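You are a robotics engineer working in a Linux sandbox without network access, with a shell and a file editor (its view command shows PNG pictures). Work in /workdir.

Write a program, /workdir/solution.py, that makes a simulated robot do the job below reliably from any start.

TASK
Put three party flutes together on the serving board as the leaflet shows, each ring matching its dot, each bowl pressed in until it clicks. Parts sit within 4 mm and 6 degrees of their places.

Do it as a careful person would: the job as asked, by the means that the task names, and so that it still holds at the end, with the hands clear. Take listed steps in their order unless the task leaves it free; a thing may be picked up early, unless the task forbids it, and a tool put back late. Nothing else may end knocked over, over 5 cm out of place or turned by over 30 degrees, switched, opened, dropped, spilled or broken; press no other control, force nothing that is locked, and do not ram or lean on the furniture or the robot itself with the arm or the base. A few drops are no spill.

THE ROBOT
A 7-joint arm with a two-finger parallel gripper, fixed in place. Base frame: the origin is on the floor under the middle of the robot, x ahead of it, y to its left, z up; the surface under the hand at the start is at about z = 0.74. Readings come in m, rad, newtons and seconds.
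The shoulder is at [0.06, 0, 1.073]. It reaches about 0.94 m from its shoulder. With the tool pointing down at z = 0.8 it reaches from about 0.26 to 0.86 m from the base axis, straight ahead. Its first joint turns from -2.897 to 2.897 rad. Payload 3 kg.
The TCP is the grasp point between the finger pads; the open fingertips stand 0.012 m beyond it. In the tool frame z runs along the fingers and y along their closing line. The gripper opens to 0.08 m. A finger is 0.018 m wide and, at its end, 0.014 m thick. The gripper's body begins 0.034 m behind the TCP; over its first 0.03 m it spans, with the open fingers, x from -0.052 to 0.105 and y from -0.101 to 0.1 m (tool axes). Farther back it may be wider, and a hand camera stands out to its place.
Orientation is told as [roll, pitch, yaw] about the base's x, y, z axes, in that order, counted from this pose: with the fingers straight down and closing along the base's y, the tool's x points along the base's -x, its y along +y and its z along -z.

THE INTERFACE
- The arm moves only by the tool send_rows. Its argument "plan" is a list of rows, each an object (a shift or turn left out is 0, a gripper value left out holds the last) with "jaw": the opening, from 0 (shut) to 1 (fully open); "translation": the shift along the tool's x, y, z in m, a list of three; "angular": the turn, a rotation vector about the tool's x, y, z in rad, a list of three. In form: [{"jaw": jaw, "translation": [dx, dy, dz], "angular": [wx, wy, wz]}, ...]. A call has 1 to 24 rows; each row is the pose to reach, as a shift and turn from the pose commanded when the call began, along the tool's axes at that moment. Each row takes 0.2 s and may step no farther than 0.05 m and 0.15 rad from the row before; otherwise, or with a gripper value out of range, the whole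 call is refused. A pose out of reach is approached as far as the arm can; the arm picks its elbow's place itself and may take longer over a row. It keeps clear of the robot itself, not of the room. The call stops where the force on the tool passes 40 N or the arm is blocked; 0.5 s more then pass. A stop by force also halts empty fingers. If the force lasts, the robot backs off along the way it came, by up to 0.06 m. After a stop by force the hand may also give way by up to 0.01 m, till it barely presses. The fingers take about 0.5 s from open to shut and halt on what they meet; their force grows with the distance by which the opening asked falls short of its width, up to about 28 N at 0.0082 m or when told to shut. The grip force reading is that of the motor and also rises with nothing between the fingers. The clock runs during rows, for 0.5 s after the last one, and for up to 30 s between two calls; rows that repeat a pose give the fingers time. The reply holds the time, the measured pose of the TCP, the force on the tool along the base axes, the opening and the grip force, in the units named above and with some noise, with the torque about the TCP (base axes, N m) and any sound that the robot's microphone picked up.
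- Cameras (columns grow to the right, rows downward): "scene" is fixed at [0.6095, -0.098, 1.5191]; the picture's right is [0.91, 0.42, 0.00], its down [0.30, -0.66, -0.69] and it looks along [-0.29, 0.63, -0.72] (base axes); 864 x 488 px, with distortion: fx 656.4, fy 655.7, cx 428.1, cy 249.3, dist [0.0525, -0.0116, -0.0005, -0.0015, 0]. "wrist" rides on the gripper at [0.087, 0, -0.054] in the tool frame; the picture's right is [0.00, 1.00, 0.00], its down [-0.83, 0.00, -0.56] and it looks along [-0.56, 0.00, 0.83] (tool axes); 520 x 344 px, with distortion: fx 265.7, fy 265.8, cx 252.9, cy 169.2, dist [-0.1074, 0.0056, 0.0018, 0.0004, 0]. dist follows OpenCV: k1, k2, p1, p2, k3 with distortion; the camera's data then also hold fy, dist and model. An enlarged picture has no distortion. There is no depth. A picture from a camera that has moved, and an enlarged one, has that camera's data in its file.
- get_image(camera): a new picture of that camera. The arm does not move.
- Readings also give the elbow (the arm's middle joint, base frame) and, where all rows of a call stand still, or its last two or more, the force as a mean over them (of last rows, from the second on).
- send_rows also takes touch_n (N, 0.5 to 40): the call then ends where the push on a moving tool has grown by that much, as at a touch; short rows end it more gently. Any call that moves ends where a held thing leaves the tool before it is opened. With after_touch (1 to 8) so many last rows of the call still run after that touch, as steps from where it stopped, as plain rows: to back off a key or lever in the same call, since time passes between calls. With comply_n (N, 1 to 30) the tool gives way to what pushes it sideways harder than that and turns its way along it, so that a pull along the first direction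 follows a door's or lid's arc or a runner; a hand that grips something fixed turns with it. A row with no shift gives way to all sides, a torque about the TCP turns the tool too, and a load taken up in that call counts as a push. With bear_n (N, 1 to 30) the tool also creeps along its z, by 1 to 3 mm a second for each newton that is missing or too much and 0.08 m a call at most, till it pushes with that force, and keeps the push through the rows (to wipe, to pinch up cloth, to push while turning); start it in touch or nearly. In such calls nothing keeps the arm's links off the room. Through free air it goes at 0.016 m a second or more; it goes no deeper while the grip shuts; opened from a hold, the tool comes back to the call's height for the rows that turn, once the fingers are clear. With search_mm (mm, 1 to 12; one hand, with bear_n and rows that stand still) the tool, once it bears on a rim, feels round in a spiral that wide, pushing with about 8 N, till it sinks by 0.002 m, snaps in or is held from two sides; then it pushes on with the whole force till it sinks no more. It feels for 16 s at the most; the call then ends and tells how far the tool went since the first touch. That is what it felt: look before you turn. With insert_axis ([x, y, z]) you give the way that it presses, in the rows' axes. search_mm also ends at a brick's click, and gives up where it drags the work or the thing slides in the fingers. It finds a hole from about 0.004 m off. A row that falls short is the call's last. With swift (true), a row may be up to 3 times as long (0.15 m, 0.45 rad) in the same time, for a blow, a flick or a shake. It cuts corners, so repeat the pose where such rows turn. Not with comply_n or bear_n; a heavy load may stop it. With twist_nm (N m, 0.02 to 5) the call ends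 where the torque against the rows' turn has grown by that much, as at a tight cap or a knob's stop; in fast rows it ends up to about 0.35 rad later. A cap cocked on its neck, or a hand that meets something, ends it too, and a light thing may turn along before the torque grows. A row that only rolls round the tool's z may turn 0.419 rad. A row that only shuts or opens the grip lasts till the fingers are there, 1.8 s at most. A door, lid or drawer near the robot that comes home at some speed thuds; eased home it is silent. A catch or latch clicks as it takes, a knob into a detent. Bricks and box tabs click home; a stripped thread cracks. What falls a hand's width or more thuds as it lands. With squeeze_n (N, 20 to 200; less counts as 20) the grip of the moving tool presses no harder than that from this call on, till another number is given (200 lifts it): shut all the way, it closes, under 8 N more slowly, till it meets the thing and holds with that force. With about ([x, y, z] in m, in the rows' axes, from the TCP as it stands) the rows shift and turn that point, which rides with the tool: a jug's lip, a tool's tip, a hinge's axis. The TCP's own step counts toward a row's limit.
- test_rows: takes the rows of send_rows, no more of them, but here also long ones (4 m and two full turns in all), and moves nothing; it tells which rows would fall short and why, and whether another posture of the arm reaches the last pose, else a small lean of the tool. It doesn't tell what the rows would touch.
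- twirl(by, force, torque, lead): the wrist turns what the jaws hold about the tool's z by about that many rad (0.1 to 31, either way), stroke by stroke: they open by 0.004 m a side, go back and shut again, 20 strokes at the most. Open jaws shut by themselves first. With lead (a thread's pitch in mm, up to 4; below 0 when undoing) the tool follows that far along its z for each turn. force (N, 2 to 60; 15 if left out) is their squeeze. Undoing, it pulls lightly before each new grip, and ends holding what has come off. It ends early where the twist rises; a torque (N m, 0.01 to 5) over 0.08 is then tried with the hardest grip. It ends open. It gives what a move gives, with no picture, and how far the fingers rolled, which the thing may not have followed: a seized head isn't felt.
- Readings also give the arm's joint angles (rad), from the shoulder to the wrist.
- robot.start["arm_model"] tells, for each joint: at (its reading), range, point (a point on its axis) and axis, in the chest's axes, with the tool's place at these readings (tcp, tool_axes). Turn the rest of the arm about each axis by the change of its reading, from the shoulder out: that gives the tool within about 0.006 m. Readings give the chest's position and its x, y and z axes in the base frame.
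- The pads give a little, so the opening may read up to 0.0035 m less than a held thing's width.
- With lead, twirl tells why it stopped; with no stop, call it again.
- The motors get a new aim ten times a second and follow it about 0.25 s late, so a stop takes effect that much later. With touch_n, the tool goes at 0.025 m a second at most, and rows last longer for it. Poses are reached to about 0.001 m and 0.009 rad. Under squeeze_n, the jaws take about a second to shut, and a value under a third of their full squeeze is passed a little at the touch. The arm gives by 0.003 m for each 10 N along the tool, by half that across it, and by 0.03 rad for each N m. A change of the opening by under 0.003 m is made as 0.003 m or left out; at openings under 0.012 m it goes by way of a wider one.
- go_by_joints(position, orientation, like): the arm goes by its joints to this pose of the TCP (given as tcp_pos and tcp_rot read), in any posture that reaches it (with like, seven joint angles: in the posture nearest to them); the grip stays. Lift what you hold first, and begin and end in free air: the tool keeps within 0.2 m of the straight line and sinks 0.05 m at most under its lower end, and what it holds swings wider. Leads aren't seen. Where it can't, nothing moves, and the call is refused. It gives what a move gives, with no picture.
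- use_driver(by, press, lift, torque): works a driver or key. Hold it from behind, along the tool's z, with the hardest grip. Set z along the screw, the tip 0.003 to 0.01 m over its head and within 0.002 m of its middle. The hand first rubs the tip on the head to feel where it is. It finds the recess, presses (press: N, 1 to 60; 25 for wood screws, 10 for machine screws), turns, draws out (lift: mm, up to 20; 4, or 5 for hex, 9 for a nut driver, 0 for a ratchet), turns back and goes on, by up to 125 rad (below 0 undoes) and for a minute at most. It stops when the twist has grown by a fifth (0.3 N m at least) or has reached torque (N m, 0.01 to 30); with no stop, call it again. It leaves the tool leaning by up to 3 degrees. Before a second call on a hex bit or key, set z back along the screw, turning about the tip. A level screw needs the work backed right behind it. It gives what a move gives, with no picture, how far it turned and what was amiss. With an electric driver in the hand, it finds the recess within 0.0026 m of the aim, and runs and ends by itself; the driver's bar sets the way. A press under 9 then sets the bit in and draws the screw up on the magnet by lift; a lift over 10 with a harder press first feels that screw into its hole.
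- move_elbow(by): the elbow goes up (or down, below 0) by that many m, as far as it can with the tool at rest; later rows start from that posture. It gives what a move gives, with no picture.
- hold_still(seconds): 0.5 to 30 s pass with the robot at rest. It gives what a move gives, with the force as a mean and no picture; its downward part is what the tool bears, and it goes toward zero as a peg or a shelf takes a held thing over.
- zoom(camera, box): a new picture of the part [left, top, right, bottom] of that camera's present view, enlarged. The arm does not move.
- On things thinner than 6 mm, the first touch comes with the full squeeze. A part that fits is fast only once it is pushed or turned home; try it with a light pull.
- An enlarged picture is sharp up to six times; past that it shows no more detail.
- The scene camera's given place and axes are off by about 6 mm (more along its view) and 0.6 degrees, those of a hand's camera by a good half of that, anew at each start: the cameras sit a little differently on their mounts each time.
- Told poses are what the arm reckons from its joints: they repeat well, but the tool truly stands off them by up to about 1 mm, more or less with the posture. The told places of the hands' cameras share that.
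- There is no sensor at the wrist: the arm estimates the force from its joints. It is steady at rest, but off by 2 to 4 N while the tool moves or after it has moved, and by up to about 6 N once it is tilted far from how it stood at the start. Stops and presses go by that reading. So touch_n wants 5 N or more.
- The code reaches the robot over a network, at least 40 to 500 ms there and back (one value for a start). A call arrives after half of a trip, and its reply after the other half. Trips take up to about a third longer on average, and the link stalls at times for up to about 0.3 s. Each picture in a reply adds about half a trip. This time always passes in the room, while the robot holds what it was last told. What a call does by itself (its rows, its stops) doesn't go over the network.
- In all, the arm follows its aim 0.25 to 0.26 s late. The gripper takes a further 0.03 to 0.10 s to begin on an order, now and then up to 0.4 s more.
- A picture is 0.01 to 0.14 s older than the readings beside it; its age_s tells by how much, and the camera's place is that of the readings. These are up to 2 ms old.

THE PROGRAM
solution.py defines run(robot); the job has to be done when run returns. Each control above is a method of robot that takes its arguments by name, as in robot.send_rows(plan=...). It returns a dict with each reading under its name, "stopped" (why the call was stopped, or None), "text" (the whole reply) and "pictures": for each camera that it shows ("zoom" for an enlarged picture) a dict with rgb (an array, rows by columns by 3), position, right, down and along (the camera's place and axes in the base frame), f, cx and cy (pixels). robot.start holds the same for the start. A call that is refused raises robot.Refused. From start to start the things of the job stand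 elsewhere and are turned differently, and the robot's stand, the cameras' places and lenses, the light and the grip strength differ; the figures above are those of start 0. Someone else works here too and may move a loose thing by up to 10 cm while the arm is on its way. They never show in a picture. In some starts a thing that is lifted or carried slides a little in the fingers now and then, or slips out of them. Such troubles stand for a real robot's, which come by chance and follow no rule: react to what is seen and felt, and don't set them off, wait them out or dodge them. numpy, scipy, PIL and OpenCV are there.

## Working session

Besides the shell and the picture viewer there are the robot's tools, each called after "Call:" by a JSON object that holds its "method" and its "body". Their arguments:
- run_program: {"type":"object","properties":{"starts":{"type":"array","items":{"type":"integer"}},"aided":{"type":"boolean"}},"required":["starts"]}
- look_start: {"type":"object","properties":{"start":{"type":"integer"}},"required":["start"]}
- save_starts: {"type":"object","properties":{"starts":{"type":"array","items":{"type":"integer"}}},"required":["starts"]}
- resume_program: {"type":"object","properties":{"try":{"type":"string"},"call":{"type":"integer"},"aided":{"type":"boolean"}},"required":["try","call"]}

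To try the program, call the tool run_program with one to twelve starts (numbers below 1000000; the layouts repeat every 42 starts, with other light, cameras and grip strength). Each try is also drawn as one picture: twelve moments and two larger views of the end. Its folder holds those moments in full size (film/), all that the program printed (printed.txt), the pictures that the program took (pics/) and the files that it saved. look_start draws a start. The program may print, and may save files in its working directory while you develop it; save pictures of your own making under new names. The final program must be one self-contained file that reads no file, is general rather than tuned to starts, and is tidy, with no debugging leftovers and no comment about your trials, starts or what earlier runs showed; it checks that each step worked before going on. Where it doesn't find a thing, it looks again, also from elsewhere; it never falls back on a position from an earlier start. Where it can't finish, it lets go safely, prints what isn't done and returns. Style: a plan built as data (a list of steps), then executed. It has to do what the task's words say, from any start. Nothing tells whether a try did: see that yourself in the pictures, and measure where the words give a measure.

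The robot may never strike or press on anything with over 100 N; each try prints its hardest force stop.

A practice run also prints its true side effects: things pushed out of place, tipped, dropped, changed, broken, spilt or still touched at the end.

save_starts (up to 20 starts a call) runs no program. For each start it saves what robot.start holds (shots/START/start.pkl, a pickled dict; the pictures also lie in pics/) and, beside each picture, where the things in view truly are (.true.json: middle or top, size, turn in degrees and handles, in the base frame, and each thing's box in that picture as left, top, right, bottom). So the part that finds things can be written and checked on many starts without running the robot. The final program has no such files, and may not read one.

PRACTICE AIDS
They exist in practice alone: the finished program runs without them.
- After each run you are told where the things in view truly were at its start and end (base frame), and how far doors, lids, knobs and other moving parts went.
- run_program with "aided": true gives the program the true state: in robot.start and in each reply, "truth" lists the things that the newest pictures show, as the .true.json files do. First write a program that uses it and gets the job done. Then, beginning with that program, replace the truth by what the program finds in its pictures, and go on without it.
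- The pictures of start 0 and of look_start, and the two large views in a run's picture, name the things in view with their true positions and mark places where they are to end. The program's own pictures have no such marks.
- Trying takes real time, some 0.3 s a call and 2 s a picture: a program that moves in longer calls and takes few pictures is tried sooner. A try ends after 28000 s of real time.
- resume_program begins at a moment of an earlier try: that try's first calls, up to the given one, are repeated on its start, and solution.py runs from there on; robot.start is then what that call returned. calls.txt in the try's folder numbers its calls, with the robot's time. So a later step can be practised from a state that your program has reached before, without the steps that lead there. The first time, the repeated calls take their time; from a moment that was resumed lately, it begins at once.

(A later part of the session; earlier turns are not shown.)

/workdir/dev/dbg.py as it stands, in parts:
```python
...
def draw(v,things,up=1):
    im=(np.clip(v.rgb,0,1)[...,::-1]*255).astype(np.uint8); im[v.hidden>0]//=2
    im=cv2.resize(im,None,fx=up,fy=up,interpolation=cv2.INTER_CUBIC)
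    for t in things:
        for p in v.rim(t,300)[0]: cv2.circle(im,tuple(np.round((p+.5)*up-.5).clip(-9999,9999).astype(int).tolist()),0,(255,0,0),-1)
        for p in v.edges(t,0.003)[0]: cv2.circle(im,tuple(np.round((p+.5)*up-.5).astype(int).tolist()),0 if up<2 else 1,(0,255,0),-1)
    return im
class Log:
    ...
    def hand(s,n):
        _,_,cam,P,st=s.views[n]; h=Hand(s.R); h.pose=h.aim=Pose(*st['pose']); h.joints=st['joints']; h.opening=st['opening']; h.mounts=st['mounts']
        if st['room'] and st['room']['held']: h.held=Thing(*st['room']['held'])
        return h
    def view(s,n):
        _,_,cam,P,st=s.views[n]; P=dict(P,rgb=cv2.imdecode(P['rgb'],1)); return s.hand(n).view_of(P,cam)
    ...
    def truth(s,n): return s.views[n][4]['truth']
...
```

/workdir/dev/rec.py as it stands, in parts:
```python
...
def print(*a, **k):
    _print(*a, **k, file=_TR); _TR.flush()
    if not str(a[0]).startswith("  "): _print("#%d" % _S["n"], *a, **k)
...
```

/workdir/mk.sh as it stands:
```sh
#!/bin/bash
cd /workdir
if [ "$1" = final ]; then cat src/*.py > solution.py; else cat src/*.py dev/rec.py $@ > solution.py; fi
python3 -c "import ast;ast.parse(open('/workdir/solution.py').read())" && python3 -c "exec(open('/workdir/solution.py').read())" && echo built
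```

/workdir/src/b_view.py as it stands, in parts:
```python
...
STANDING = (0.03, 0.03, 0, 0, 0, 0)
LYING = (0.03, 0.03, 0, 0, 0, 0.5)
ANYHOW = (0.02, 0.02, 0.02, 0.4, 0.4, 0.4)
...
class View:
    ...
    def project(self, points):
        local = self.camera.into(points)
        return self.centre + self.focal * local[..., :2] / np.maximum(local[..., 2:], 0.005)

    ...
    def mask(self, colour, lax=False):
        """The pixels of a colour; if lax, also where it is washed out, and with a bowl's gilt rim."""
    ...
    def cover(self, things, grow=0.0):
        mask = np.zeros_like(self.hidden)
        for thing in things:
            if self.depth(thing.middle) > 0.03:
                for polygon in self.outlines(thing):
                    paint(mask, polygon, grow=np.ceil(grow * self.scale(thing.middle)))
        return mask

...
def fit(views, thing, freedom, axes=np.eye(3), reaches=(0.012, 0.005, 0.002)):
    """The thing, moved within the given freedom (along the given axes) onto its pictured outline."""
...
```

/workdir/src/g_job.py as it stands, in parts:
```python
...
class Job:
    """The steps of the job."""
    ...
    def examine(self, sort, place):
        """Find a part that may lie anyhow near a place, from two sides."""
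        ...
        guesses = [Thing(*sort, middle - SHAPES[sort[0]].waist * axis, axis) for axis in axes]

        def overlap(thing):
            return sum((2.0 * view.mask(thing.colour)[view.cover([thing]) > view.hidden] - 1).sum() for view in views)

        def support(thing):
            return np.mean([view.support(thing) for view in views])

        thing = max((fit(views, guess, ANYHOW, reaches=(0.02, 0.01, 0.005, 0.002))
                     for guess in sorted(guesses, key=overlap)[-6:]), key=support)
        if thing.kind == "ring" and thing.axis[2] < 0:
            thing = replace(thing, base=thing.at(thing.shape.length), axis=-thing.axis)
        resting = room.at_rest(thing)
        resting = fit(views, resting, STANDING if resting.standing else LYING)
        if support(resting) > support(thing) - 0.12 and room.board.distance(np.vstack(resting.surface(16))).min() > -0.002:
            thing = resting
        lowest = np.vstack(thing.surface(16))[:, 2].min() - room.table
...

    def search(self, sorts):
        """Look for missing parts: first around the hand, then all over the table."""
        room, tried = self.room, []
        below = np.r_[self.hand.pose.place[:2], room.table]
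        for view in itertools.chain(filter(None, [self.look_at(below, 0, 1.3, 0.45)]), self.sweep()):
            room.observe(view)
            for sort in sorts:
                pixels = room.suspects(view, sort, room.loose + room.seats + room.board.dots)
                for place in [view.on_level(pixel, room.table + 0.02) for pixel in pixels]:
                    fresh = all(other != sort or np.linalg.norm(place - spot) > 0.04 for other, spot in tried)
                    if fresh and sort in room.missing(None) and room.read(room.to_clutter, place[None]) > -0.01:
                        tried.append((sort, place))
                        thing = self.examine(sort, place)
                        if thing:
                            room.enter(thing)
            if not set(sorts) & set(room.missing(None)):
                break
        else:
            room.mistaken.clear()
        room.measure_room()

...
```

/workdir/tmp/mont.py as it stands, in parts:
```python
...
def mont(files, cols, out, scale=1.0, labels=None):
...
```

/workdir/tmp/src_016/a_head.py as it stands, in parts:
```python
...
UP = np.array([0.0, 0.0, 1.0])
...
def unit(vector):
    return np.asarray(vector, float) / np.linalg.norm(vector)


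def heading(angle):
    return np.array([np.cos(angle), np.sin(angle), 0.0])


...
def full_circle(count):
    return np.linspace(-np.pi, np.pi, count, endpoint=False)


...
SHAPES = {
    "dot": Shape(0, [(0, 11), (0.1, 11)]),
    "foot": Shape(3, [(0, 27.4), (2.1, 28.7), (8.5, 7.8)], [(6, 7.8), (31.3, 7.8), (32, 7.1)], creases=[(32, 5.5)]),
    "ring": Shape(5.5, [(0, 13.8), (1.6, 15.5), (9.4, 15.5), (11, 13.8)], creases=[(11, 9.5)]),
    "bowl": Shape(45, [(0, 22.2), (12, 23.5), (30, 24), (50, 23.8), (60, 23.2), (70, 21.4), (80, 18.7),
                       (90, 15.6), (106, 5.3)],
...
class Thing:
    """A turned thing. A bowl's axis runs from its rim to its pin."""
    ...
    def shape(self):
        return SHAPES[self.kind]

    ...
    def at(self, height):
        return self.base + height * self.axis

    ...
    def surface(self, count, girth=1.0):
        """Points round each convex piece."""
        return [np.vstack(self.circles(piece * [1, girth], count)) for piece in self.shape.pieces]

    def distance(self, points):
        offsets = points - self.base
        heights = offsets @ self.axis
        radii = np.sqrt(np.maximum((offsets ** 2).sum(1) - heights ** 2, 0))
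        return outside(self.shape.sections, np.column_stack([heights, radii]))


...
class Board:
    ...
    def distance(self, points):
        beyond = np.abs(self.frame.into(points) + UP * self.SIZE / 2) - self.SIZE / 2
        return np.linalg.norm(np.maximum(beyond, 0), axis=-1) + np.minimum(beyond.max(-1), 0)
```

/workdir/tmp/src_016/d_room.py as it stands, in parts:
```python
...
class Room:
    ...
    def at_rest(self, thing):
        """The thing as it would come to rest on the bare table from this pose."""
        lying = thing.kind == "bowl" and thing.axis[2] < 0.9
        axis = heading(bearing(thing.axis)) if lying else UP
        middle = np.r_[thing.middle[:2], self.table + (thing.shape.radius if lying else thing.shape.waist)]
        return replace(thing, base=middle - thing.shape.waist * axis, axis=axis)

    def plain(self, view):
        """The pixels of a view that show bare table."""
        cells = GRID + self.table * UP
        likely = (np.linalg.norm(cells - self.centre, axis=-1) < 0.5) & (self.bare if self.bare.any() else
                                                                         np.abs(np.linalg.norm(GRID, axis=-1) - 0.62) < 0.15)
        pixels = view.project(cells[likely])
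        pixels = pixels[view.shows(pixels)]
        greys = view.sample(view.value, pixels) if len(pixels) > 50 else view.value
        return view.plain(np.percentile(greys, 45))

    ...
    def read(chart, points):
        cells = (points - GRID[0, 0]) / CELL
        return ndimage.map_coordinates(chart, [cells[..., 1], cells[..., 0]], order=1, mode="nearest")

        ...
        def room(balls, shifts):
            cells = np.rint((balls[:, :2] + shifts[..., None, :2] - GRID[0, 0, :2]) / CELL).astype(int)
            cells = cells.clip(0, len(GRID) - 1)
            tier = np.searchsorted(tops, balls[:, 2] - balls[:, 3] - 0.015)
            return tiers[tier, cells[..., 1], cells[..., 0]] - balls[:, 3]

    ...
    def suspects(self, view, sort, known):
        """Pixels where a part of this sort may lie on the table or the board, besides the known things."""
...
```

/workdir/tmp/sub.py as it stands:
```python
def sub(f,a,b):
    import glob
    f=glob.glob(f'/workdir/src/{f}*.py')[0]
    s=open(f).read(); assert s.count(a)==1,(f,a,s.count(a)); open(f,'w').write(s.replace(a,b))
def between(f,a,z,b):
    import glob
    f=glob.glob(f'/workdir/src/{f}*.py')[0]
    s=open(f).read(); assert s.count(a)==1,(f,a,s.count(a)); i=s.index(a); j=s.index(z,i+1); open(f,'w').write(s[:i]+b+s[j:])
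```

```bash
cd /workdir && cat src/e_plan.py src/f_hand.py; cat dev/rec.py dev/drop.py
```

```text
# ---------------------------------------------------------------- planning moves

LOW_LEVELS, HIGH_LEVELS = (0.03, 0.065, 0.12), (0.21, 0.26, 0.33)      # heights of passage over the table
SWERVES = np.stack(np.meshgrid(*[0.02 * np.arange(-12, 13)] * 2, [0.0]), axis=-1)[:, :, 0]


@dataclass
class Option:
    """One way to do something: the pose to arrive at, then those to visit in straight lines."""
    cost: float
    poses: list
    part: Thing = None
    grip: Thing = None


@dataclass
class Route:
    """Up, across and down. The crossing is a list of poses or, where the posture changes, of joint angles."""
    option: Option
    rise: list
    crossing: list
    by_joints: bool
    descent: list


def sight(point, yaw, elevation, distance):
    """The pose from which the wrist camera looks at a point."""
    axes = turn(yaw * UP) @ FINGERS_DOWN @ turn([0, elevation + LENS_SLANT - np.pi / 2, 0])
    along = axes @ [-np.sin(LENS_SLANT), 0, np.cos(LENS_SLANT)]
    return Pose(point - distance * along - axes @ LENS, axes)


def holding(grip, thing, axes):
    """The pose, turned least from the given axes, in which a thing held as grip stands where thing does."""
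    axes = least_turn(axes @ grip.axis, thing.axis) @ axes
    return Pose(thing.base - axes @ grip.base, axes)


def all_round(grip, thing, count):
    axes = least_turn(grip.axis, thing.axis)
    return [holding(grip, thing, turn(spin * thing.axis) @ axes) for spin in full_circle(count)]


def through(poses):
    return [pose for a, b in zip(poses, poses[1:]) for pose in a.line_to(b, 0.03)]


def blend(start, end, step):
    """Evenly spaced postures that lead from one to another."""
    return list(np.linspace(start, end, int(np.abs((end - start) / step).max()) + 2)[1:])


def crowding(gaps):
    return np.exp(-gaps / 0.008).sum() if gaps.min() > 0 else np.inf


class Planner:
    """Chooses among options from one posture of the arm, and finds the way there."""

    def __init__(self, arm, room, joints, opening, held):
        self.arm, self.room, self.joints, self.opening, self.held = arm, room, joints, opening, held
        self.sideroom = room.sideroom()

    def gaps(self, path, held=None):
        rows = []
        for joints in path:
            hand = hand_balls(self.arm.tool(joints), self.opening, held)
            links = self.arm.balls(joints) + [0, 0, 0, 0.008]
            rows.append(np.r_[self.room.gaps(np.vstack([hand, links])), self.arm.own_gap(joints, hand)])
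        return np.min(rows, axis=0)

    def strain(self, joints):
        """How awkward postures are, and how far from the present one."""
        return (3 * np.exp(-self.arm.leeway(joints) / 0.15).sum(-1) + 0.2 * joints[..., 2] ** 2
                + np.minimum(joints[..., 1] + 0.3, 0) ** 2 + 0.08 * np.linalg.norm(joints - self.joints, axis=-1))

    def cost_of(self, joints, poses):
        """What it costs to go from a posture straight through poses; infinite if that fails."""
        steps = through([self.arm.tool(joints)] + poses)
        path = self.arm.follow(joints, steps)
        return crowding(self.gaps(path)) + self.strain(np.array(path)).max() if len(path) == len(steps) else np.inf

    def ranked(self, options):
        """Options with a posture for each, the cheapest first; each is worked out only as far as needed."""
        ticket = itertools.count()
        queue = [(option.cost, next(ticket), "hand", option, None) for option in options]
        heapq.heapify(queue)
        while queue:
            cost, _, stage, option, joints = heapq.heappop(queue)
            if cost == np.inf:
                return
            if stage == "hand":
                gaps = np.min([self.room.gaps(hand_balls(pose, self.opening)) for pose in option.poses], axis=0)
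                heapq.heappush(queue, (cost + crowding(gaps), next(ticket), "posture", option, None))
            elif stage == "posture":
                postures, taken = self.arm.postures(option.poses[0]), []
                for joints in postures[np.argsort(self.strain(postures))]:
                    if len(taken) < 5 and all(np.abs(joints - other).max() > 0.35 for other in taken):
                        taken.append(joints)
                        heapq.heappush(queue, (cost + self.strain(joints), next(ticket), "arm", option, joints))
            elif stage == "arm":
                total = option.cost + self.cost_of(joints, option.poses)
                heapq.heappush(queue, (total, next(ticket), "ready", option, joints))
            else:
                yield cost, option, joints

    def lowest(self, pose):
        balls = hand_balls(pose, self.opening, self.held)
        return (balls[:, 2] - balls[:, 3]).min() - self.room.table

    def climb(self, joints, level):
        """The postures on the way straight up till nothing of the hand is below a level."""
        pose = self.arm.tool(joints)
        rise = level - self.lowest(pose)
        return [joints] + (self.arm.follow(joints, pose.line_to(pose.shifted(rise * UP), 0.03)) if rise > 0 else [])

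    def tolls(self, joints, lift):
        """For each swerve of a posture, how bad it is to be there: near things, out of reach or off the table."""
        pose, forearm = self.arm.tool(joints).shifted(lift), self.arm.balls(joints)[-9:] + np.r_[lift, 0]
        balls = np.vstack([hand_balls(pose, self.opening, self.held)[::-5], forearm])
        gaps = self.sideroom(balls, SWERVES).min(-1)
        stretch = np.linalg.norm(forearm[3, :3] + SWERVES - self.arm.points[0], axis=-1)
        brink = self.room.read(self.room.to_brink, pose.place + SWERVES) if self.held else np.inf
        return (40 * np.exp(-gaps.clip(0) / 0.01) + 200 * (np.abs(stretch - 0.51) - 0.17).clip(0)
                + 3 * np.exp(-brink / 0.05) + np.linalg.norm(SWERVES, axis=-1))

    def passage(self, start, end):
        """Poses on an even slope from one posture to another that swerve round things, and postures near them."""
        sweep = [start] * 9 + blend(start, end, np.repeat([0.035, 0.07], [4, 3])) + [end] * 8
        poses = [self.arm.tool(joints) for joints in sweep]
        lows = np.array([self.lowest(pose) for pose in poses])
        lifts = np.outer(np.linspace(lows[0], lows[-1], len(lows)) - lows, UP)
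        stepping = 0.15 * np.hypot(*np.mgrid[-1:2, -1:2])
        totals = [np.where(SWERVES.any(-1), 1e9, 0)]
        for joints, lift in zip(sweep[1:-1], lifts[1:-1]):
            cheapest = ndimage.grey_erosion(totals[-1], structure=-stepping, mode="nearest")
            totals.append(cheapest + self.tolls(joints, lift))
        swerves = [np.zeros(3)]
        for total in totals[::-1]:
            steps = np.linalg.norm(SWERVES - swerves[-1], axis=-1) / 0.02
            swerves.append(SWERVES.reshape(-1, 3)[np.where(steps < 1.5, total + 0.15 * steps, np.inf).argmin()])
        swerves = ndimage.uniform_filter1d(np.array(swerves[::-1]), 3, axis=0)
        poses = [pose.shifted(shift) for pose, shift in zip(poses, (lifts + swerves)[:-1])] + poses[-1:]
        kept = [len(poses) - 1]
        for index in range(len(poses) - 2, -1, -1):
            if len(poses[index].line_to(poses[kept[0]], 0.012 if self.held else 0.025, 0.08)) > 1:
                kept.insert(0, index)
        return [poses[index] for index in kept], [sweep[index] for index in kept]

    def route(self, option, goal, level, dearest):
        """The way to an option at a level: in rows if they end in a fair posture, else by joints to the goal."""
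        arm = self.arm
        rise, top = self.climb(self.joints, level), self.climb(goal, level)[-1]
        poses, postures = self.passage(rise[-1], top)
        descent = poses[-1].line_to(option.poses[0], 0.03)
        at_ends = self.gaps([rise[-1], top], self.held)
        for by_joints, margin in ((False, 0.012), (True, 0.02)):
            if by_joints:
                stops = [arm.follow(joints, [pose]) for joints, pose in zip(postures, poses)][::-4][::-1]
                if not all(stops):
                    continue
                crossing = [joints for joints, in stops]
                path = [joints for a, b in zip(rise[-1:] + crossing, crossing) for joints in blend(a, b, 0.06)]
            else:
                crossing, path = poses, arm.follow(rise[-1], poses)
                if len(path) < len(poses):
                    continue
            down = arm.follow(path[-1], descent)
            if (np.all(self.gaps(path, self.held) > np.clip(at_ends - 0.004, 0.002, margin))
                    and len(down) == len(descent) and self.gaps(down, self.held).min() > 0
                    and option.cost + self.cost_of(down[-1], option.poses) < dearest):
                return Route(option, [arm.tool(joints) for joints in rise[1:]], crossing, by_joints, descent)
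        return None

    def best(self, options, shunned):
        """The route to the best option. A load is carried low; the empty hand passes over everything."""
        tried = list(shunned)
        for cost, option, goal in self.ranked(options):
            if len(tried) > len(shunned) + 15:
                break
            if all(np.abs(goal - other).max() > 0.3 for other in tried):
                tried.append(goal)
                for level in LOW_LEVELS + HIGH_LEVELS if self.held else HIGH_LEVELS:
                    route = self.route(option, goal, level, cost + 0.6)
                    if route:
                        return route
        return None


# ---------------------------------------------------------------- working the robot

TOUCH, KNOCK, HARDEST_PRESS = 7, 14, 32


class Hand:
    """Moves the robot and keeps track of its pose, of what it holds and of what it hears."""

    def __init__(self, robot):
        self.robot, self.arm = robot, Arm(robot.start)
        self.mounts = {"wrist": np.zeros(6), "scene": np.zeros(6)}
        self.held = None                   # the held part in the tool frame
        self.sounds, self.stops = [], 0
        self.take(robot.start)
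        self.aim = self.pose

    def take(self, reply):
        self.pose = Pose(np.array(reply["tcp_pos"]),
                         Rotation.from_euler("xyz", reply["tcp_rot"]).as_matrix() @ FINGERS_DOWN)
        self.joints, self.force = np.array(reply["joint angles"]), np.array(reply["ft_force"])
        self.opening = reply["grip_width"]
        if reply.get("heard"):
            self.sounds.append(str(reply["heard"]))

    @property
    def load(self):
        """The held part in the base frame."""
        return self.held and self.held.moved(self.pose)

    def hold(self, part):
        """Note where a part is in the fingers, which keep it midway between them."""
        held = part.moved(self.pose.inverse())
        self.held = replace(held, base=held.base * [1, 0, 1], axis=unit(held.axis * [1, 0, 1]))

    def view_of(self, picture, camera):
        view = View(picture, self.mounts[camera])
        boxes = [self.pose.out(list(itertools.product(*box))) for box in hand_boxes(self.opening)]
        wrist = np.column_stack([self.pose.out(WRIST[:, :3]), WRIST[:, 3]])
        column = [np.r_[self.arm.points[0] - drop * UP, 0.11] for drop in (0, 0.1, 0.2, 0.3)]
        view.hide(boxes, np.vstack([wrist, self.arm.balls(self.joints), column]))
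        return view

    def look(self, camera="wrist", box=None):
        if box is None:
            return self.view_of(self.robot.get_image(camera=camera)["pictures"][camera], camera)
        return self.view_of(self.robot.zoom(camera=camera, box=box)["pictures"]["zoom"], camera)

    def send(self, poses, opening=None, **settings):
        """Go through poses; tell whether the last one was reached without a stop."""
        poses = [pose for a, b in zip([self.aim] + poses, poses) for pose in a.line_to(b, 0.048, 0.145)]
        jaw = {} if opening is None else {"jaw": float(np.clip(opening / OPEN, 0, 1))}
        for first in range(0, len(poses), 24):
            batch = poses[first:first + 24]
            rows = [{"translation": self.aim.into(pose.place).tolist(),
                     "angular": turn_vector(self.aim.axes.T @ pose.axes).tolist(), **jaw} for pose in batch]
            if not self.arrive(self.robot.send_rows(plan=rows, **settings), batch[-1]):
                return False
        return True

    def arrive(self, reply, goal):
        self.take(reply)
        reached = not reply["stopped"] and "out of reach" not in reply["text"]
        self.aim = goal if reached else self.pose
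        if self.held and (self.opening < 0.004 or "left the tool" in str(reply["stopped"])):
            kind, self.held = self.held.kind, None
            raise Setback(f"the {kind} left the fingers")
        return reached

    def go(self, poses, opening=None, **settings):
        if not self.send(poses, opening, **settings):
            self.stops += 1
            self.wait()
            raise Setback("the arm was stopped on its way")

    def creep(self, poses):
        """Go slowly, and come back a little from anything that is met."""
        start = self.aim
        if not self.send(poses, touch_n=KNOCK):
            self.send(self.aim.line_to(start, 0.01)[:1])
            raise Setback("the hand met something on its way")

    def wait(self):
        self.send([self.aim] * 2)

    def swing(self, path):
        """Go by joints through postures that lie close together; tell whether each was reached."""
        for joints in path:
            goal = self.arm.tool(joints)
            with warnings.catch_warnings():
                warnings.simplefilter("ignore")        # a level tool's roll and yaw are one and the same
                angles = Rotation.from_matrix(goal.axes @ FINGERS_DOWN).as_euler("xyz")
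            try:
                reached = self.arrive(self.robot.go_by_joints(
                    position=goal.place.tolist(), orientation=angles.tolist(), like=joints.tolist()), goal)
            except self.robot.Refused:
                reached = self.send([goal])
            if not reached or np.abs(self.arm.balls(self.joints) - self.arm.balls(joints)).max() > 0.06:
                self.wait()
                return False
        return True

    def shift(self, by, stride=0.03, **settings):
        return self.send(self.aim.line_to(self.aim.shifted(by), stride), **settings)

    def settle(self, goal, lead=np.zeros(3), within=0.0004):
        """Go to a nearby pose and work off what is left, judged at a point given in the tool frame."""
        for attempt in range(4):
            spin = goal.axes @ self.pose.axes.T if attempt == 0 else np.eye(3)
            now, wanted = self.pose.out(lead), goal.out(lead)
            if attempt and np.linalg.norm(wanted - now) < within:
                return
            self.creep(self.aim.line_to(Pose(wanted + spin @ (self.aim.place - now), spin @ self.aim.axes), 0.02))

    def grip(self, opening):
        self.send([self.aim], opening)

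    def release(self, by=0.016):
        self.held = None
        self.grip(self.opening + by)




# ================= development recorder (never part of the final program)
import pickle as _pk, time as _time, traceback as _tb
np.set_printoptions(precision=4, suppress=True, linewidth=200)
_TR = open("trace.txt", "w"); _print = print
def print(*a, **k):
    _print(*a, **k, file=_TR); _TR.flush()
    if not str(a[0]).startswith("  "): _print("#%d" % _S["n"], *a, **k)
_LOG = []; _S = {"n": 0, "clock": 0, "job": None, "truth": None}
class _Robot:
    def __init__(self, robot):
        self._r = robot; self.start = robot.start; self.Refused = robot.Refused
        _LOG.append(("start", {k: v for k, v in robot.start.items() if k != "pictures"}))
    def __getattr__(self, name):
        f = getattr(self._r, name)
        def call(**kw):
            _S["n"] += 1
            try:
                r = f(**kw)
            except self.Refused as e:
                print("   REFUSED", name, e); raise
            _S["clock"] = r.get("clock", _S["clock"])
            if r.get("truth"): _S["truth"] = r["truth"]
            if r.get("stopped") or r.get("heard"):
                print("      #%d stop=%s heard=%s F=%s" % (_S["n"], r.get("stopped"), r.get("heard"), r.get("ft_force")))
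            _LOG.append(("call", _S["n"], name, {k: v for k, v in kw.items() if k != "plan"}, {k: v for k, v in r.items() if k != "pictures"}))
            return r
        return call
def _fmt(a):
    if isinstance(a, Thing): return "%s/%s@%s^%s" % (a.kind, a.colour, a.base.round(4), a.axis.round(3))
    if isinstance(a, list) and a and isinstance(a[0], Thing): return "[%d %s]" % (len(a), a[0].kind)
    if isinstance(a, list) and a and isinstance(a[0], tuple) and isinstance(a[0][1], Thing): return "[%d %s]" % (len(a), a[0][1].kind)
    if isinstance(a, list) and len(a) > 4: return "[%d]" % len(a)
    if isinstance(a, Route): return "Route(joints=%s n=%d rise=%d z=%s)" % (a.by_joints, len(a.crossing), len(a.rise), a.option.poses[0].axes[:, 2].round(2))
    if isinstance(a, View): return "view"
    if isinstance(a, float): return "%.4f" % a
    return str(a)
def _wrap(cls, name, after=None):
    f = getattr(cls, name)
    def g(self, *a, **k):
        t = _time.process_time(); n = _S["n"]
        try:
            r = f(self, *a, **k)
        except Setback:
            print("   #%d-%d t=%.0f %s(%s) RAISED" % (n, _S["n"], _S["clock"], name, ", ".join(map(_fmt, a)))); raise
        print("   #%d-%d t=%.0f cpu=%.1f %s(%s) -> %s %s" % (n, _S["n"], _S["clock"], _time.process_time() - t, name, ", ".join(map(_fmt, a)), _fmt(r), after(self) if after else ""))
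        return r
    setattr(cls, name, g)
def _plain(t): return t and (t.kind, t.colour, t.base.copy(), t.axis.copy())
def _state():
    j = _S["job"]
    if j is None or not hasattr(j, "room"): return None
    r = j.room
    return dict(loose=[_plain(t) for t in r.loose], held=_plain(j.hand.held), seated=set(r.seated), table=r.table,
                board=r.board and (r.board.frame.place, r.board.frame.axes, r.board.colours), centre=r.centre, bare=np.packbits(r.bare))
_view_of = Hand.view_of
def _rec_view(self, picture, camera):
    P = dict(picture); P["rgb"] = cv2.imencode(".png", np.asarray(P["rgb"], np.uint8))[1]
    _LOG.append(("view", _S["n"], camera, P, dict(pose=(self.pose.place, self.pose.axes), joints=self.joints, opening=self.opening,
                 mounts={k: v.copy() for k, v in self.mounts.items()}, room=_state(), truth=_S["truth"])))
    return _view_of(self, picture, camera)
Hand.view_of = _rec_view
_init = Job.__init__
def _job_init(self, robot): _S["job"] = self; _init(self, robot)
Job.__init__ = _job_init
_loose = lambda j: "\n" + "\n".join("        " + _fmt(t) for t in j.room.loose)
_brd = lambda j: "board %s %.2f %s" % (j.room.board.frame.place, np.degrees(bearing(j.room.board.frame.axes[:, 0])), j.room.board.colours)
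for _n, _a in dict(survey=_loose, calibrate_wrist=lambda j: "%s %s" % (j.hand.mounts["wrist"], _brd(j)), calibrate_scene=lambda j: j.hand.mounts["scene"],
                   inspect_board=_brd, examine=None, sits=None, search=_loose, plan=None, watch=None, pick=lambda j: "w=%.4f q=%s" % (j.hand.opening, j.hand.joints.round(2)),
                   check_grip=lambda j: _fmt(j.hand.held), carry=lambda j: "q=%s" % j.hand.joints.round(2), lower=lambda j: j.hand.force, press=lambda j: j.hand.force,
                   put_aside=None, fit_part=None, press_home=None, stand_clear=None).items():
    if hasattr(Job, _n): _wrap(Job, _n, _a)
_run = run
def run(robot):
    try:
        _run(_Robot(robot))
    except Exception:
        print(_tb.format_exc())
    print("END calls=%d clock=%.0f cpu=%.0f" % (_S["n"], _S["clock"], _time.process_time()))
    _pk.dump(_LOG, open("log.pkl", "wb"))


# ================= development only: let go of parts on purpose, to practise the recovery
_dice = {}
_cross = Job.cross
def _dropping_cross(self, route):
    hand = self.hand
    if not _dice:
        _dice["rng"] = np.random.default_rng(int(abs(hand.arm.zero).sum() * 1e4) + SEED)
        _dice["left"] = {k: int(_dice["rng"].integers(0, 3)) for k in KINDS}
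    rng, left = _dice["rng"], _dice["left"]
    if hand.held and hand.held.kind in left:
        kind = hand.held.kind
        left[kind] -= 1
        if left[kind] < 0:
            if kind != "bowl" and TIP:
                seats = [(0.01 + 0.1 * k, replace(hand.held, base=spot + 0.07 * UP, axis=turn((1.65 if kind == "foot" else 1.57) * heading(a)) @ UP))
                         for k, spot in enumerate(self.room.free_spots(hand.pose.place)) for a in full_circle(8)]
                del left[kind]
                if self.carry(seats, 0.0):
                    hand.shift(-0.03 * UP, 0.003, touch_n=TOUCH); hand.shift(0.003 * UP)
                    hand.release(0.06)
                    hand.wait()
                    raise Setback("DEV tipped the " + kind)
                raise Setback("DEV could not tip")
            del left[kind]
            hand.go(route.rise)
            cut = max(1, int(len(route.crossing) * rng.uniform(*WHEN)))
            if route.by_joints:
                hand.swing(route.crossing[:cut]); hand.release(0.01)
            else:
                hand.go(route.crossing[:max(cut - 3, 0)])
                hand.held = None
                hand.go(route.crossing[max(cut - 3, 0):cut], hand.opening + 0.012)
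            hand.wait()
            print("   DEV drop at %d/%d %s z=%s x=%s" % (cut, len(route.crossing), hand.pose.place, hand.pose.axes[:, 2].round(2), hand.pose.axes[:, 0].round(2)))
            raise Setback("DEV dropped the " + kind)
    return _cross(self, route)
Job.cross = _dropping_cross
```

```bash
cd /workdir && cat dev/dbg.py dev/data.py tmp/sub.py tmp/s.sh tmp/tr.sh tmp/v.py tmp/t17.py tmp/cfg.py; ls; ls runs 2>/dev/null | tail -30
```

```text
import sys,pickle,json,glob,time,os
sys.path.insert(0,'/workdir/tmp')
from mont import mont
exec(compile(''.join(open(f).read() for f in sorted(glob.glob('/workdir/src/*.py'))),'sol','exec'))
np.set_printoptions(precision=4,suppress=True,linewidth=200)
def pose_of(r): return Pose(np.array(r['tcp_pos']),Rotation.from_euler('xyz',r['tcp_rot']).as_matrix()@FINGERS_DOWN)
def mkview(P,mount,pose,w):
    v=View(P,mount); v.hide([pose.out(list(itertools.product(*b))) for b in hand_boxes(w)],[]); return v
def draw(v,things,up=1):
    im=(np.clip(v.rgb,0,1)[...,::-1]*255).astype(np.uint8); im[v.hidden>0]//=2
    im=cv2.resize(im,None,fx=up,fy=up,interpolation=cv2.INTER_CUBIC)
    for t in things:
        for p in v.rim(t,300)[0]: cv2.circle(im,tuple(np.round((p+.5)*up-.5).clip(-9999,9999).astype(int).tolist()),0,(255,0,0),-1)
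        for p in v.edges(t,0.003)[0]: cv2.circle(im,tuple(np.round((p+.5)*up-.5).astype(int).tolist()),0 if up<2 else 1,(0,255,0),-1)
    return im
class Log:
    def __init__(s,run):
        s.dir=sorted(glob.glob(f'/workdir/runs/{run}'))[-1]; s.L=pickle.load(open(s.dir+'/log.pkl','rb'))
        class R: start=s.L[0][1]
        s.R=R; s.views={e[1]:e for e in s.L if e[0]=='view'}; s.calls={e[1]:e for e in s.L if e[0]=='call'}
    def hand(s,n):
        _,_,cam,P,st=s.views[n]; h=Hand(s.R); h.pose=h.aim=Pose(*st['pose']); h.joints=st['joints']; h.opening=st['opening']; h.mounts=st['mounts']
        if st['room'] and st['room']['held']: h.held=Thing(*st['room']['held'])
        return h
    def view(s,n):
        _,_,cam,P,st=s.views[n]; P=dict(P,rgb=cv2.imdecode(P['rgb'],1)); return s.hand(n).view_of(P,cam)
    def room(s,n):
        st=s.views[n][4]['room']; r=Room(s.view(min(k for k in s.views if s.views[k][2]=='scene')))
        r.loose=[Thing(*t) for t in st['loose']]; r.seated=st['seated']; r.table=st['table']; r.centre=st['centre']
        r.board=st['board'] and Board(Pose(*st['board'][:2]),st['board'][2]); r.bare=np.unpackbits(st['bare'])[:r.bare.size].reshape(r.bare.shape)>0
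        r.measure_room(); return r
    def truth(s,n): return s.views[n][4]['truth']
def mapim(room):
    im=np.zeros((*room.bare.shape,3),np.uint8); im[room.to_clutter>0]=(90,60,60); im[room.bare]=150
    for x in room.loose: cv2.circle(im,tuple(((x.base[:2]+1.3)/CELL).round().astype(int).tolist()),2,{'foot':(0,200,255),'ring':(255,0,0),'bowl':(0,0,255)}[x.kind],-1)
    if room.board: paint(im,hull((room.board.corners()[:,:2]+1.3)/CELL),(255,255,255))
    return cv2.resize(im[::-1][:220,70:],None,fx=2,fy=2,interpolation=cv2.INTER_NEAREST)
# cases with truth from aided runs
exec(open('/workdir/dev/dbg.py').read())
NAME={'bowl':'flute bowl','foot':'flute foot','ring':'marker ring'}
def true_near(L,n,kind,place,lim=0.1):
    for m in (n,n+1,n-1,n+2):
        if m not in L.calls: continue
        c=[x for x in (L.calls[m][4].get('truth') or []) if NAME[kind] in x['name']]
        if c:
            x=min(c,key=lambda x:np.linalg.norm(np.array(x['centre'])-place))
            if np.linalg.norm(np.array(x['centre'])-place)<lim: return np.array(x['centre']),x['tilt']
def picks(L):
    """(pre-grasp view, post-grasp view)"""
    ks=[k for k in sorted(L.views) if k in L.calls]; out=[]
    for a,b in zip(ks,ks[1:]):
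        sa,sb=L.views[a][4]['room'],L.views[b][4]['room']
        if sa and not sa['held'] and sb['held'] and L.views[a][2]=='wrist': out.append((a,b))
    return out
def inhand(L):
    return [k for k in sorted(L.views) if k in L.calls and L.views[k][2]=='wrist' and L.views[k][4]['room']['held'] and L.calls[k][2]=='get_image']
RUNS15=['015_start%d'%s for s in (33,27,19,30,3,11)]+['016_start%d'%s for s in (3,7,9,27,30)]
def circ(t,h,r,n=90):
    a=square_to(t.axis); an=full_circle(n)
    return t.at(h)+r*(np.outer(np.cos(an),a)+np.outer(np.sin(an),np.cross(t.axis,a)))
def bgr(v,g=1.0): return (np.clip(v.rgb*g,0,1)[...,::-1]*255).astype(np.uint8).copy()
def sub(f,a,b):
    import glob
    f=glob.glob(f'/workdir/src/{f}*.py')[0]
    s=open(f).read(); assert s.count(a)==1,(f,a,s.count(a)); open(f,'w').write(s.replace(a,b))
def between(f,a,z,b):
    import glob
    f=glob.glob(f'/workdir/src/{f}*.py')[0]
    s=open(f).read(); assert s.count(a)==1,(f,a,s.count(a)); i=s.index(a); j=s.index(z,i+1); open(f,'w').write(s[:i]+b+s[j:])
#!/bin/bash
# short report of runs
for d in /workdir/runs/$1*; do echo "== $(basename $d): $(tail -2 $d/trace.txt | cut -c1-150 | tr '\n' ' ')"; awk '/^   #/{n=$1} /^[a-zA-Z]/ && !/^END|^The three|^Not done/{print "    " n " " $0} /REFUSED|passed its limit|press_home|put_aside|heard=[a-z]/ && !/heard=snap/{print $0}' $d/trace.txt | cut -c1-200 | head -${2:-12}; done
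#!/bin/bash
# trace lines of a run between two call numbers
awk -v a=$2 -v b=$3 '{ if (match($1,/^#[0-9]+(-[0-9]+)?/)) { split(substr($1,2),p,"-"); n=(p[2]=="")?p[1]:p[2] } if (n+0>=a && n+0<=b) print }' /workdir/runs/$1/trace.txt | grep -v "watch() -> False" | sed 's/stopped in row/row/; s/the force on the tool changed by as much as was asked.*got/TOUCH/; s/^ *//' | cut -c1-${4:-190}
exec(open('dev/data.py').read())
L=Log(sys.argv[1]); ims=[]; ns=list(map(int,sys.argv[2:]))
for n in ns:
    h=L.hand(n); r=L.room(n); v=L.view(n)
    ims.append(draw(v,[t for t in [h.load]+r.loose+r.seats if t and v.depth(t.middle)>0.03],1 if len(ns)>4 else 1.5))
mont(ims,min(len(ims),3 if len(ns)>4 else 2),'tmp/a.png',labels=ns)
exec(open('dev/data.py').read())
L=Log('017_start30'); n=115
h=L.hand(n); r=L.room(n)
j=Job.__new__(Job); j.hand=h; j.room=r; j.shunned=[]
ring=Thing('ring','red',np.array([0.5751,0.0759,0.7552]),unit([0.997,-0.077,0.006]))
things=[ring]
for a in (0,1.5,3,4.5):
    f=Thing('foot','gold',np.array([0.6,0.1,0.76]),np.cos(.61)*heading(a)-np.sin(.61)*UP); f.base[2]+=r.table-np.vstack(f.surface(48))[:,2].min(); things.append(f)
class Stop(Exception): pass
def cross(route): j.route=route; raise Stop
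j.cross=cross; base=list(r.loose); q0=h.joints
for t in things:
    r.loose=base+[t]; h.held=None; h.joints=q0; h.opening=0.08
    try: print(t.kind,j.pick([t],grips(t,True)))
    except Stop:
        o=j.route.option; print(t.kind,'grip',o.grip.axis,'z',o.poses[-1].axes[:,2],'y',o.poses[-1].axes[:,1])
        P=h.arm.postures(o.poses[-1]); h.joints=P[np.argmin(j.planner(.04).strain(P))]; h.pose=h.aim=o.poses[-1]; h.held=o.grip; h.opening=0.03 if t.kind=='ring' else 0.016; r.loose=base
        t0=time.time()
        try: j.put_aside()
        except Stop: o=j.route.option; print('   aside',o.part.base,o.part.axis,'z',o.poses[-1].axes[:,2],'y',o.poses[-1].axes[:,1],time.time()-t0)
        except Setback as e: print('   ',e)
SEED, KINDS, TIP, WHEN = 1, ("foot", "ring", "bowl"), False, (0.45, 1.0)
dev
mk.sh
pics
runs
shots
solution.py
src
start0
tmp
016_start30
016_start33
016_start7
016_start9
017_start30
017_start33
017_start42
017_start43
017_start44
017_start46
017_start48
017_start50
017_start52
017_start54
017_start55
017_start56
018_start43
018_start47
018_start50
018_start53
018_start58
018_start61
019_start57
019_start59
019_start60
019_start62
019_start63
019_start64
019_start65
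019_start66
```

```bash
cd /workdir && ./mk.sh && rm -f trace.txt && tmp/tr.sh 019_start64 55 130; cat > tmp/t18.py <<'EOF'
exec(open('dev/data.py').read())
L=Log('019_start64')
print([k for k in L.views if 55<k<110])
n=66
h=L.hand(n); r=L.room(n)
j=Job.__new__(Job); j.hand=h; j.room=r; j.shunned=[]
vs=[L.view(69),L.view(73)]
print([ (x['name'],x['centre'],x['tilt']) for x in L.truth(73) if 'foot' in x['name']])
sort=('foot','gold'); place=np.array([0.236,0.465,0.76])
known=r.loose+r.seats+r.board.dots
for v in vs: print(list(r.suspects(v,sort,known)), v.project(place))
t=Thing('foot','gold',np.array([0.236,0.465,0.758]),UP)
f=fit(vs,t,ANYHOW,reaches=(0.02,0.01,0.005,0.002)); print(f,[v.support(f) for v in vs])
mont([draw(v,[f],2) for v in vs],2,'tmp/a.png')
it=iter(vs); j.look_at=lambda *a: next(it,None)
print(j.examine(sort,place))
EOF
python3 tmp/t18.py
```

```text
built
#49-58 t=98 cpu=1.6 pick([2 foot], [7 foot]) -> True w=0.0158 q=[ 1.14  0.96  0.08  1.4  -0.1   0.78 -2.68]
#58-58 t=98 cpu=0.5 plan([48]) -> Route(joints=False n=20 rise=1 z=[ 0.  0. -1.]) 
DEV drop at 17/20 [0.2263 0.4504 0.7992] z=[ 0.01  0.   -1.  ] x=[0.87 0.5  0.01]
#58-62 t=105 carry([1 foot], 0.0110) RAISED
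#49-62 t=105 fit_part(foot, teal) RAISED
put the foot at the teal dot: DEV dropped the foot
#62-62 t=105 cpu=0.3 plan([100]) -> Route(joints=False n=19 rise=6 z=[-0.14 -0.29 -0.95]) 
#66-66 t=112 cpu=0.1 plan([100]) -> Route(joints=False n=9 rise=0 z=[ 0.03 -0.07 -1.  ]) 
#69-69 t=117 cpu=0.2 plan([100]) -> Route(joints=False n=14 rise=1 z=[-0.08 -0.02 -1.  ]) 
#66-73 t=122 cpu=1.2 examine(('foot', 'gold'), [0.2367 0.4631 0.7604]) -> None 
#73-73 t=122 cpu=0.2 plan([100]) -> Route(joints=False n=19 rise=1 z=[ 0.01 -0.32 -0.95]) 
#77-77 t=130 cpu=0.1 plan([100]) -> Route(joints=False n=10 rise=0 z=[-0.14 -0.29 -0.95]) 
#80-80 t=134 cpu=0.1 plan([100]) -> Route(joints=False n=10 rise=0 z=[-0.26 -0.18 -0.95]) 
#83-83 t=140 cpu=0.2 plan([100]) -> Route(joints=False n=9 rise=0 z=[-0.32 -0.   -0.95]) 
#86-86 t=144 cpu=0.2 plan([100]) -> Route(joints=False n=13 rise=0 z=[ 0.01 -0.32 -0.95]) 
#89-89 t=149 cpu=0.2 plan([100]) -> Route(joints=False n=10 rise=0 z=[ 0.08 -0.1  -0.99]) 
#92-92 t=154 cpu=0.2 plan([100]) -> Route(joints=False n=14 rise=0 z=[-0.1  -0.07 -0.99]) 
#95-95 t=159 cpu=0.2 plan([100]) -> Route(joints=True n=3 rise=0 z=[ 0.06 -0.11 -0.99]) 
#100-100 t=165 cpu=0.2 plan([100]) -> Route(joints=False n=16 rise=0 z=[-0.14 -0.29 -0.95]) 
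#103-103 t=170 cpu=0.2 plan([100]) -> Route(joints=False n=22 rise=0 z=[-0.03 -0.07 -1.  ]) 
#106-106 t=178 cpu=0.2 plan([100]) -> Route(joints=False n=16 rise=0 z=[-0.06  0.04 -1.  ]) 
#103-109 t=182 cpu=1.6 examine(('foot', 'gold'), [0.7057 0.2426 0.7604]) -> None 
#109-109 t=182 cpu=0.2 plan([100]) -> Route(joints=False n=11 rise=1 z=[-0.32 -0.05 -0.95]) 
#62-113 t=188 cpu=11.8 search([('foot', 'gold')]) -> None 
bowl/pink@[0.4818 0.5034 0.7404]^[0. 0. 1.]
foot/gold@[0.1516 0.7931 0.7404]^[0. 0. 1.]
ring/red@[0.4316 0.673  0.7404]^[0. 0. 1.]
ring/teal@[0.1688 0.5199 0.7404]^[0. 0. 1.]
ring/purple@[0.1255 0.4787 0.7404]^[0. 0. 1.]
bowl/pink@[0.5757 0.423  0.7404]^[0. 0. 1.]
bowl/pink@[0.5375 0.3079 0.7404]^[0. 0. 1.]
#113-113 t=188 cpu=0.6 plan([168], 0.0400) -> Route(joints=False n=34 rise=0 z=[-0.31  0.31 -0.9 ]) 
#113-123 t=207 cpu=1.5 pick([1 foot], [7 foot]) -> True w=0.0154 q=[ 1.06  1.22  0.52  1.16 -0.13  0.62 -1.05]
#123-123 t=207 cpu=0.8 plan([48]) -> Route(joints=False n=24 rise=3 z=[-0.43 -0.06 -0.9 ]) 
#128-129 t=217 cpu=0.7 check_grip() -> None foot/gold@[0.0107 0.     0.0235]^[-0.436  0.    -0.9  ]
[66, 69, 73, 77, 80, 83, 86, 89, 92, 95, 100, 103, 106, 109]
[('flute foot', [0.155, 0.794, 0.756], 0), ('flute foot', [0.336, 0.528, 0.768], 0), ('flute foot', [0.236, 0.465, 0.774], 0)]
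[array([282., 199.])] [281.0458 200.2632]
[array([283., 199.])] [283.1627 199.3181]
Thing(kind='foot', colour='gold', base=array([0.2357, 0.4649, 0.7576]), axis=array([-0.0175, -0.0132,  0.9998])) [np.float64(0.979381443298969), np.float64(0.9897959183673469)]
None
```

```bash
cd /workdir && cat >> tmp/t18.py <<'EOF'
views=vs
rays=[unit(v.rays(list(r.suspects(v,sort,known))[0])) for v in vs]
print(rays,[v.camera.place for v in vs])
across = [np.eye(3) - np.outer(ray, ray) for ray in rays]
middle = np.linalg.lstsq(sum(across), sum(a @ view.camera.place for a, view in zip(across, views)), rcond=None)[0]
print(middle)
EOF
python3 tmp/t18.py | tail -3
```

```text
None
[array([-0.1959,  0.4528, -0.8699]), array([ 0.4805,  0.0906, -0.8723])] [array([0.2953, 0.3253, 1.0246]), array([0.0897, 0.4372, 1.025 ])]
[0.2357 0.4642 0.759 ]
```

```bash
cd /workdir && cat >> tmp/t18.py <<'EOF'
axes = [UP, -UP] + [np.cos(rise) * heading(angle) + np.sin(rise) * UP for rise in (-0.6, 0, 0.5, 1.0) for angle in full_circle(20)]
guesses = [Thing(*sort, middle - SHAPES[sort[0]].waist * axis, axis) for axis in axes]
def overlap(thing): return sum((2.0 * view.mask(thing.colour)[view.cover([thing]) > view.hidden] - 1).sum() for view in views)
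def support(thing): return np.mean([view.support(thing) for view in views])
print(overlap(guesses[0]),overlap(guesses[1]))
for g in sorted(guesses,key=overlap)[-8:]:
    f=fit(views, g, ANYHOW, reaches=(0.02, 0.01, 0.005, 0.002)); print(g.axis,overlap(g),f.base,f.axis,support(f))
EOF
python3 tmp/t18.py | tail -9
```

```text
3125.0 3190.0
[-0.5139 -0.167   0.8415] 2754.0 [0.2357 0.4649 0.7576] [-0.0176 -0.0133  0.9998] 0.984588680833158
[ 0.167  -0.5139  0.8415] 2769.0 [0.2357 0.4649 0.7576] [-0.0174 -0.0134  0.9998] 0.984588680833158
[-0.4371 -0.3176  0.8415] 2832.0 [0.2357 0.4649 0.7576] [-0.0175 -0.0133  0.9998] 0.984588680833158
[ 0.     -0.5403  0.8415] 2858.0 [0.2357 0.4649 0.7576] [-0.0174 -0.0135  0.9998] 0.984588680833158
[-0.3176 -0.4371  0.8415] 2879.0 [0.2357 0.4649 0.7576] [-0.0174 -0.0139  0.9998] 0.9897433200084158
[-0.167  -0.5139  0.8415] 2895.0 [0.2357 0.4649 0.7576] [-0.0174 -0.0139  0.9998] 0.9897433200084158
[0. 0. 1.] 3125.0 [0.2357 0.4649 0.7576] [-0.0174 -0.0132  0.9998] 0.984588680833158
[-0. -0. -1.] 3190.0 [0.2356 0.4648 0.7618] [ 0.0174  0.0136 -0.9998] 0.9900990099009901
```

```bash
cd /workdir && python3 - <<'EOF'
exec(open('tmp/sub.py').read())
between('g_',"        thing = max((fit(views, guess, ANYHOW","    def search(",'''        fits = [fit(views, guess, ANYHOW, reaches=(0.02, 0.01, 0.005, 0.002))
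                for guess in sorted(guesses, key=overlap)[-6:]]
        thing = max(filter(room.bears, fits), key=lambda thing: support(thing) + 0.02 * thing.axis[2], default=None)
        if thing is None:
            return None
        if thing.kind == "ring" and thing.axis[2] < 0:
            thing = replace(thing, base=thing.at(thing.shape.length), axis=-thing.axis)
        resting = room.at_rest(thing)
        resting = fit(views, resting, STANDING if resting.standing else LYING)
        if support(resting) > support(thing) - 0.12 and room.bears(resting, 0.002):
            thing = resting
        return thing if support(thing) > 0.45 else None

''')
sub('d_','''    def plain(self, view):''','''    def bears(self, thing, doubt=0.008):
        """Whether a thing could be where it seems: neither sunk into the table or the board, nor up in the air."""
        points = np.vstack(thing.surface(16))
        return -doubt < min(points[:, 2].min() - self.table, self.board.distance(points).min()) < 0.04

    def plain(self, view):''')
EOF
python3 tmp/t18.py | sed -n 6p; tmp/tr.sh 019_start59 300 420 | grep -v "plan(\[100" | head -60
```

```text
Thing(kind='foot', colour='gold', base=array([0.2357, 0.4649, 0.7576]), axis=array([-0.0174, -0.0139,  0.9998]))
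#299-300 t=445 cpu=0.0 lower(bowl/pink@[0.6008 0.1796 0.9246]^[-0. -0. -1.], 0.0010) -> -0.0002 [-0.8 -2.   2.9]
#306 stop=None heard=snap F=[-4.5, -1.9, 23.1]
#300-307 t=451 cpu=0.0 press(('bowl', 'red'), 0.0018) -> 23.1000 [-1.7 -1.   3.4]
#310-310 t=454 cpu=0.6 sits(view, ('bowl', 'red')) -> True 
#277-310 t=454 cpu=4.9 fit_part(bowl, red) -> None 
#310-310 t=454 cpu=0.6 plan([96], 0.0800) -> Route(joints=False n=26 rise=6 z=[ 0.61  0.79 -0.  ]) 
#310-324 t=478 cpu=1.7 pick([2 bowl], [1 bowl]) -> True w=0.0437 q=[-0.07  0.88 -0.63  2.34  1.76  2.02  0.11]
#324-324 t=478 cpu=0.8 plan([48]) -> Route(joints=False n=33 rise=2 z=[0.79 0.61 0.  ]) 
DEV drop at 17/33 [0.5411 0.0472 0.8921] z=[0.72 0.69 0.04] x=[-0.69  0.73 -0.03]
#324-328 t=486 carry([1 bowl], 0.0170) RAISED
#310-328 t=486 fit_part(bowl, teal) RAISED
put the bowl at the teal dot: DEV dropped the bowl
#330 stop=None heard=thud F=[1.0, 0.0, 1.0]
#341-347 t=520 cpu=2.8 examine(('bowl', 'pink'), [0.3062 0.6598 0.7606]) -> bowl/pink@[0.3491 0.6752 0.7646]^[-0.905 -0.425  0.   ] 
#328-347 t=520 cpu=5.2 search([('bowl', 'pink')]) -> None 
bowl/pink@[ 0.5759 -0.0972  0.7406]^[0. 0. 1.]
bowl/pink@[0.3491 0.6752 0.7646]^[-0.905 -0.425  0.   ]
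#347-347 t=520 cpu=0.1 plan([48], 0.0800) -> None 
#347-347 t=520 cpu=0.1 pick([1 bowl], [1 bowl]) -> False w=0.0797 q=[1.19 0.26 0.23 1.64 0.01 1.28 1.18]
#347-347 t=520 cpu=0.8 plan([408], 0.0800) -> None 
#347-347 t=520 cpu=0.9 pick([1 bowl], [14 bowl]) -> False w=0.0797 q=[1.19 0.26 0.23 1.64 0.01 1.28 1.18]
#347-347 t=520 cpu=0.3 plan([168], 0.0400) -> None 
#347-347 t=520 cpu=0.4 pick([1 bowl], [7 bowl]) -> False w=0.0797 q=[1.19 0.26 0.23 1.64 0.01 1.28 1.18]
#328-347 t=520 fit_part(bowl, teal) RAISED
put the bowl at the teal dot: the bowl cannot be got at
#350-356 t=538 cpu=2.8 examine(('bowl', 'pink'), [0.3074 0.6571 0.7606]) -> bowl/pink@[0.3494 0.675  0.7646]^[-0.907 -0.421  0.   ] 
#347-356 t=538 cpu=3.7 search([('bowl', 'pink')]) -> None 
bowl/pink@[ 0.5759 -0.0972  0.7406]^[0. 0. 1.]
bowl/pink@[0.3494 0.675  0.7646]^[-0.907 -0.421  0.   ]
#356-356 t=538 cpu=0.1 plan([48], 0.0800) -> None 
#356-356 t=538 cpu=0.1 pick([1 bowl], [1 bowl]) -> False w=0.0797 q=[1.19 0.25 0.23 1.65 0.01 1.28 1.18]
#356-356 t=538 cpu=0.9 plan([408], 0.0800) -> None 
#356-356 t=538 cpu=0.9 pick([1 bowl], [14 bowl]) -> False w=0.0797 q=[1.19 0.25 0.23 1.65 0.01 1.28 1.18]
#356-356 t=538 cpu=0.4 plan([168], 0.0400) -> None 
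#356-356 t=538 cpu=0.4 pick([1 bowl], [7 bowl]) -> False w=0.0797 q=[1.19 0.25 0.23 1.65 0.01 1.28 1.18]
#347-356 t=538 fit_part(bowl, teal) RAISED
put the bowl at the teal dot: the bowl cannot be got at
#359-365 t=557 cpu=2.7 examine(('bowl', 'pink'), [0.3059 0.6564 0.7606]) -> bowl/pink@[0.3492 0.6755 0.7646]^[-0.905 -0.425  0.   ] 
#356-365 t=557 cpu=3.5 search([('bowl', 'pink')]) -> None 
bowl/pink@[ 0.5759 -0.0972  0.7406]^[0. 0. 1.]
bowl/pink@[0.3492 0.6755 0.7646]^[-0.905 -0.425  0.   ]
#365-365 t=557 cpu=0.1 plan([48], 0.0800) -> None 
#365-365 t=557 cpu=0.1 pick([1 bowl], [1 bowl]) -> False w=0.0797 q=[1.24 0.24 0.17 1.66 0.03 1.28 1.16]
#365-365 t=557 cpu=0.9 plan([408], 0.0800) -> None 
#365-365 t=557 cpu=0.9 pick([1 bowl], [14 bowl]) -> False w=0.0797 q=[1.24 0.24 0.17 1.66 0.03 1.28 1.16]
#365-365 t=557 cpu=0.4 plan([168], 0.0400) -> None 
#365-365 t=557 cpu=0.4 pick([1 bowl], [7 bowl]) -> False w=0.0797 q=[1.24 0.24 0.17 1.66 0.03 1.28 1.16]
#356-365 t=557 fit_part(bowl, teal) RAISED
put the bowl at the teal dot: the bowl cannot be got at
#368-374 t=574 cpu=2.5 examine(('bowl', 'pink'), [0.3142 0.6606 0.7606]) -> bowl/pink@[0.349  0.6754 0.7646]^[-0.905 -0.426  0.   ] 
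#365-374 t=574 cpu=3.4 search([('bowl', 'pink')]) -> None 
bowl/pink@[ 0.5759 -0.0972  0.7406]^[0. 0. 1.]
bowl/pink@[0.349  0.6754 0.7646]^[-0.905 -0.426  0.   ]
#374-374 t=574 cpu=0.1 plan([48], 0.0800) -> None 
#374-374 t=574 cpu=0.1 pick([1 bowl], [1 bowl]) -> False w=0.0797 q=[1.24 0.26 0.16 1.62 0.03 1.29 1.16]
#374-374 t=574 cpu=0.9 plan([408], 0.0800) -> None 
#374-374 t=574 cpu=0.9 pick([1 bowl], [14 bowl]) -> False w=0.0797 q=[1.24 0.26 0.16 1.62 0.03 1.29 1.16]
#374-374 t=574 cpu=0.4 plan([168], 0.0400) -> None 
#374-374 t=574 cpu=0.4 pick([1 bowl], [7 bowl]) -> False w=0.0797 q=[1.24 0.26 0.16 1.62 0.03 1.29 1.16]
#365-374 t=574 fit_part(bowl, teal) RAISED
```

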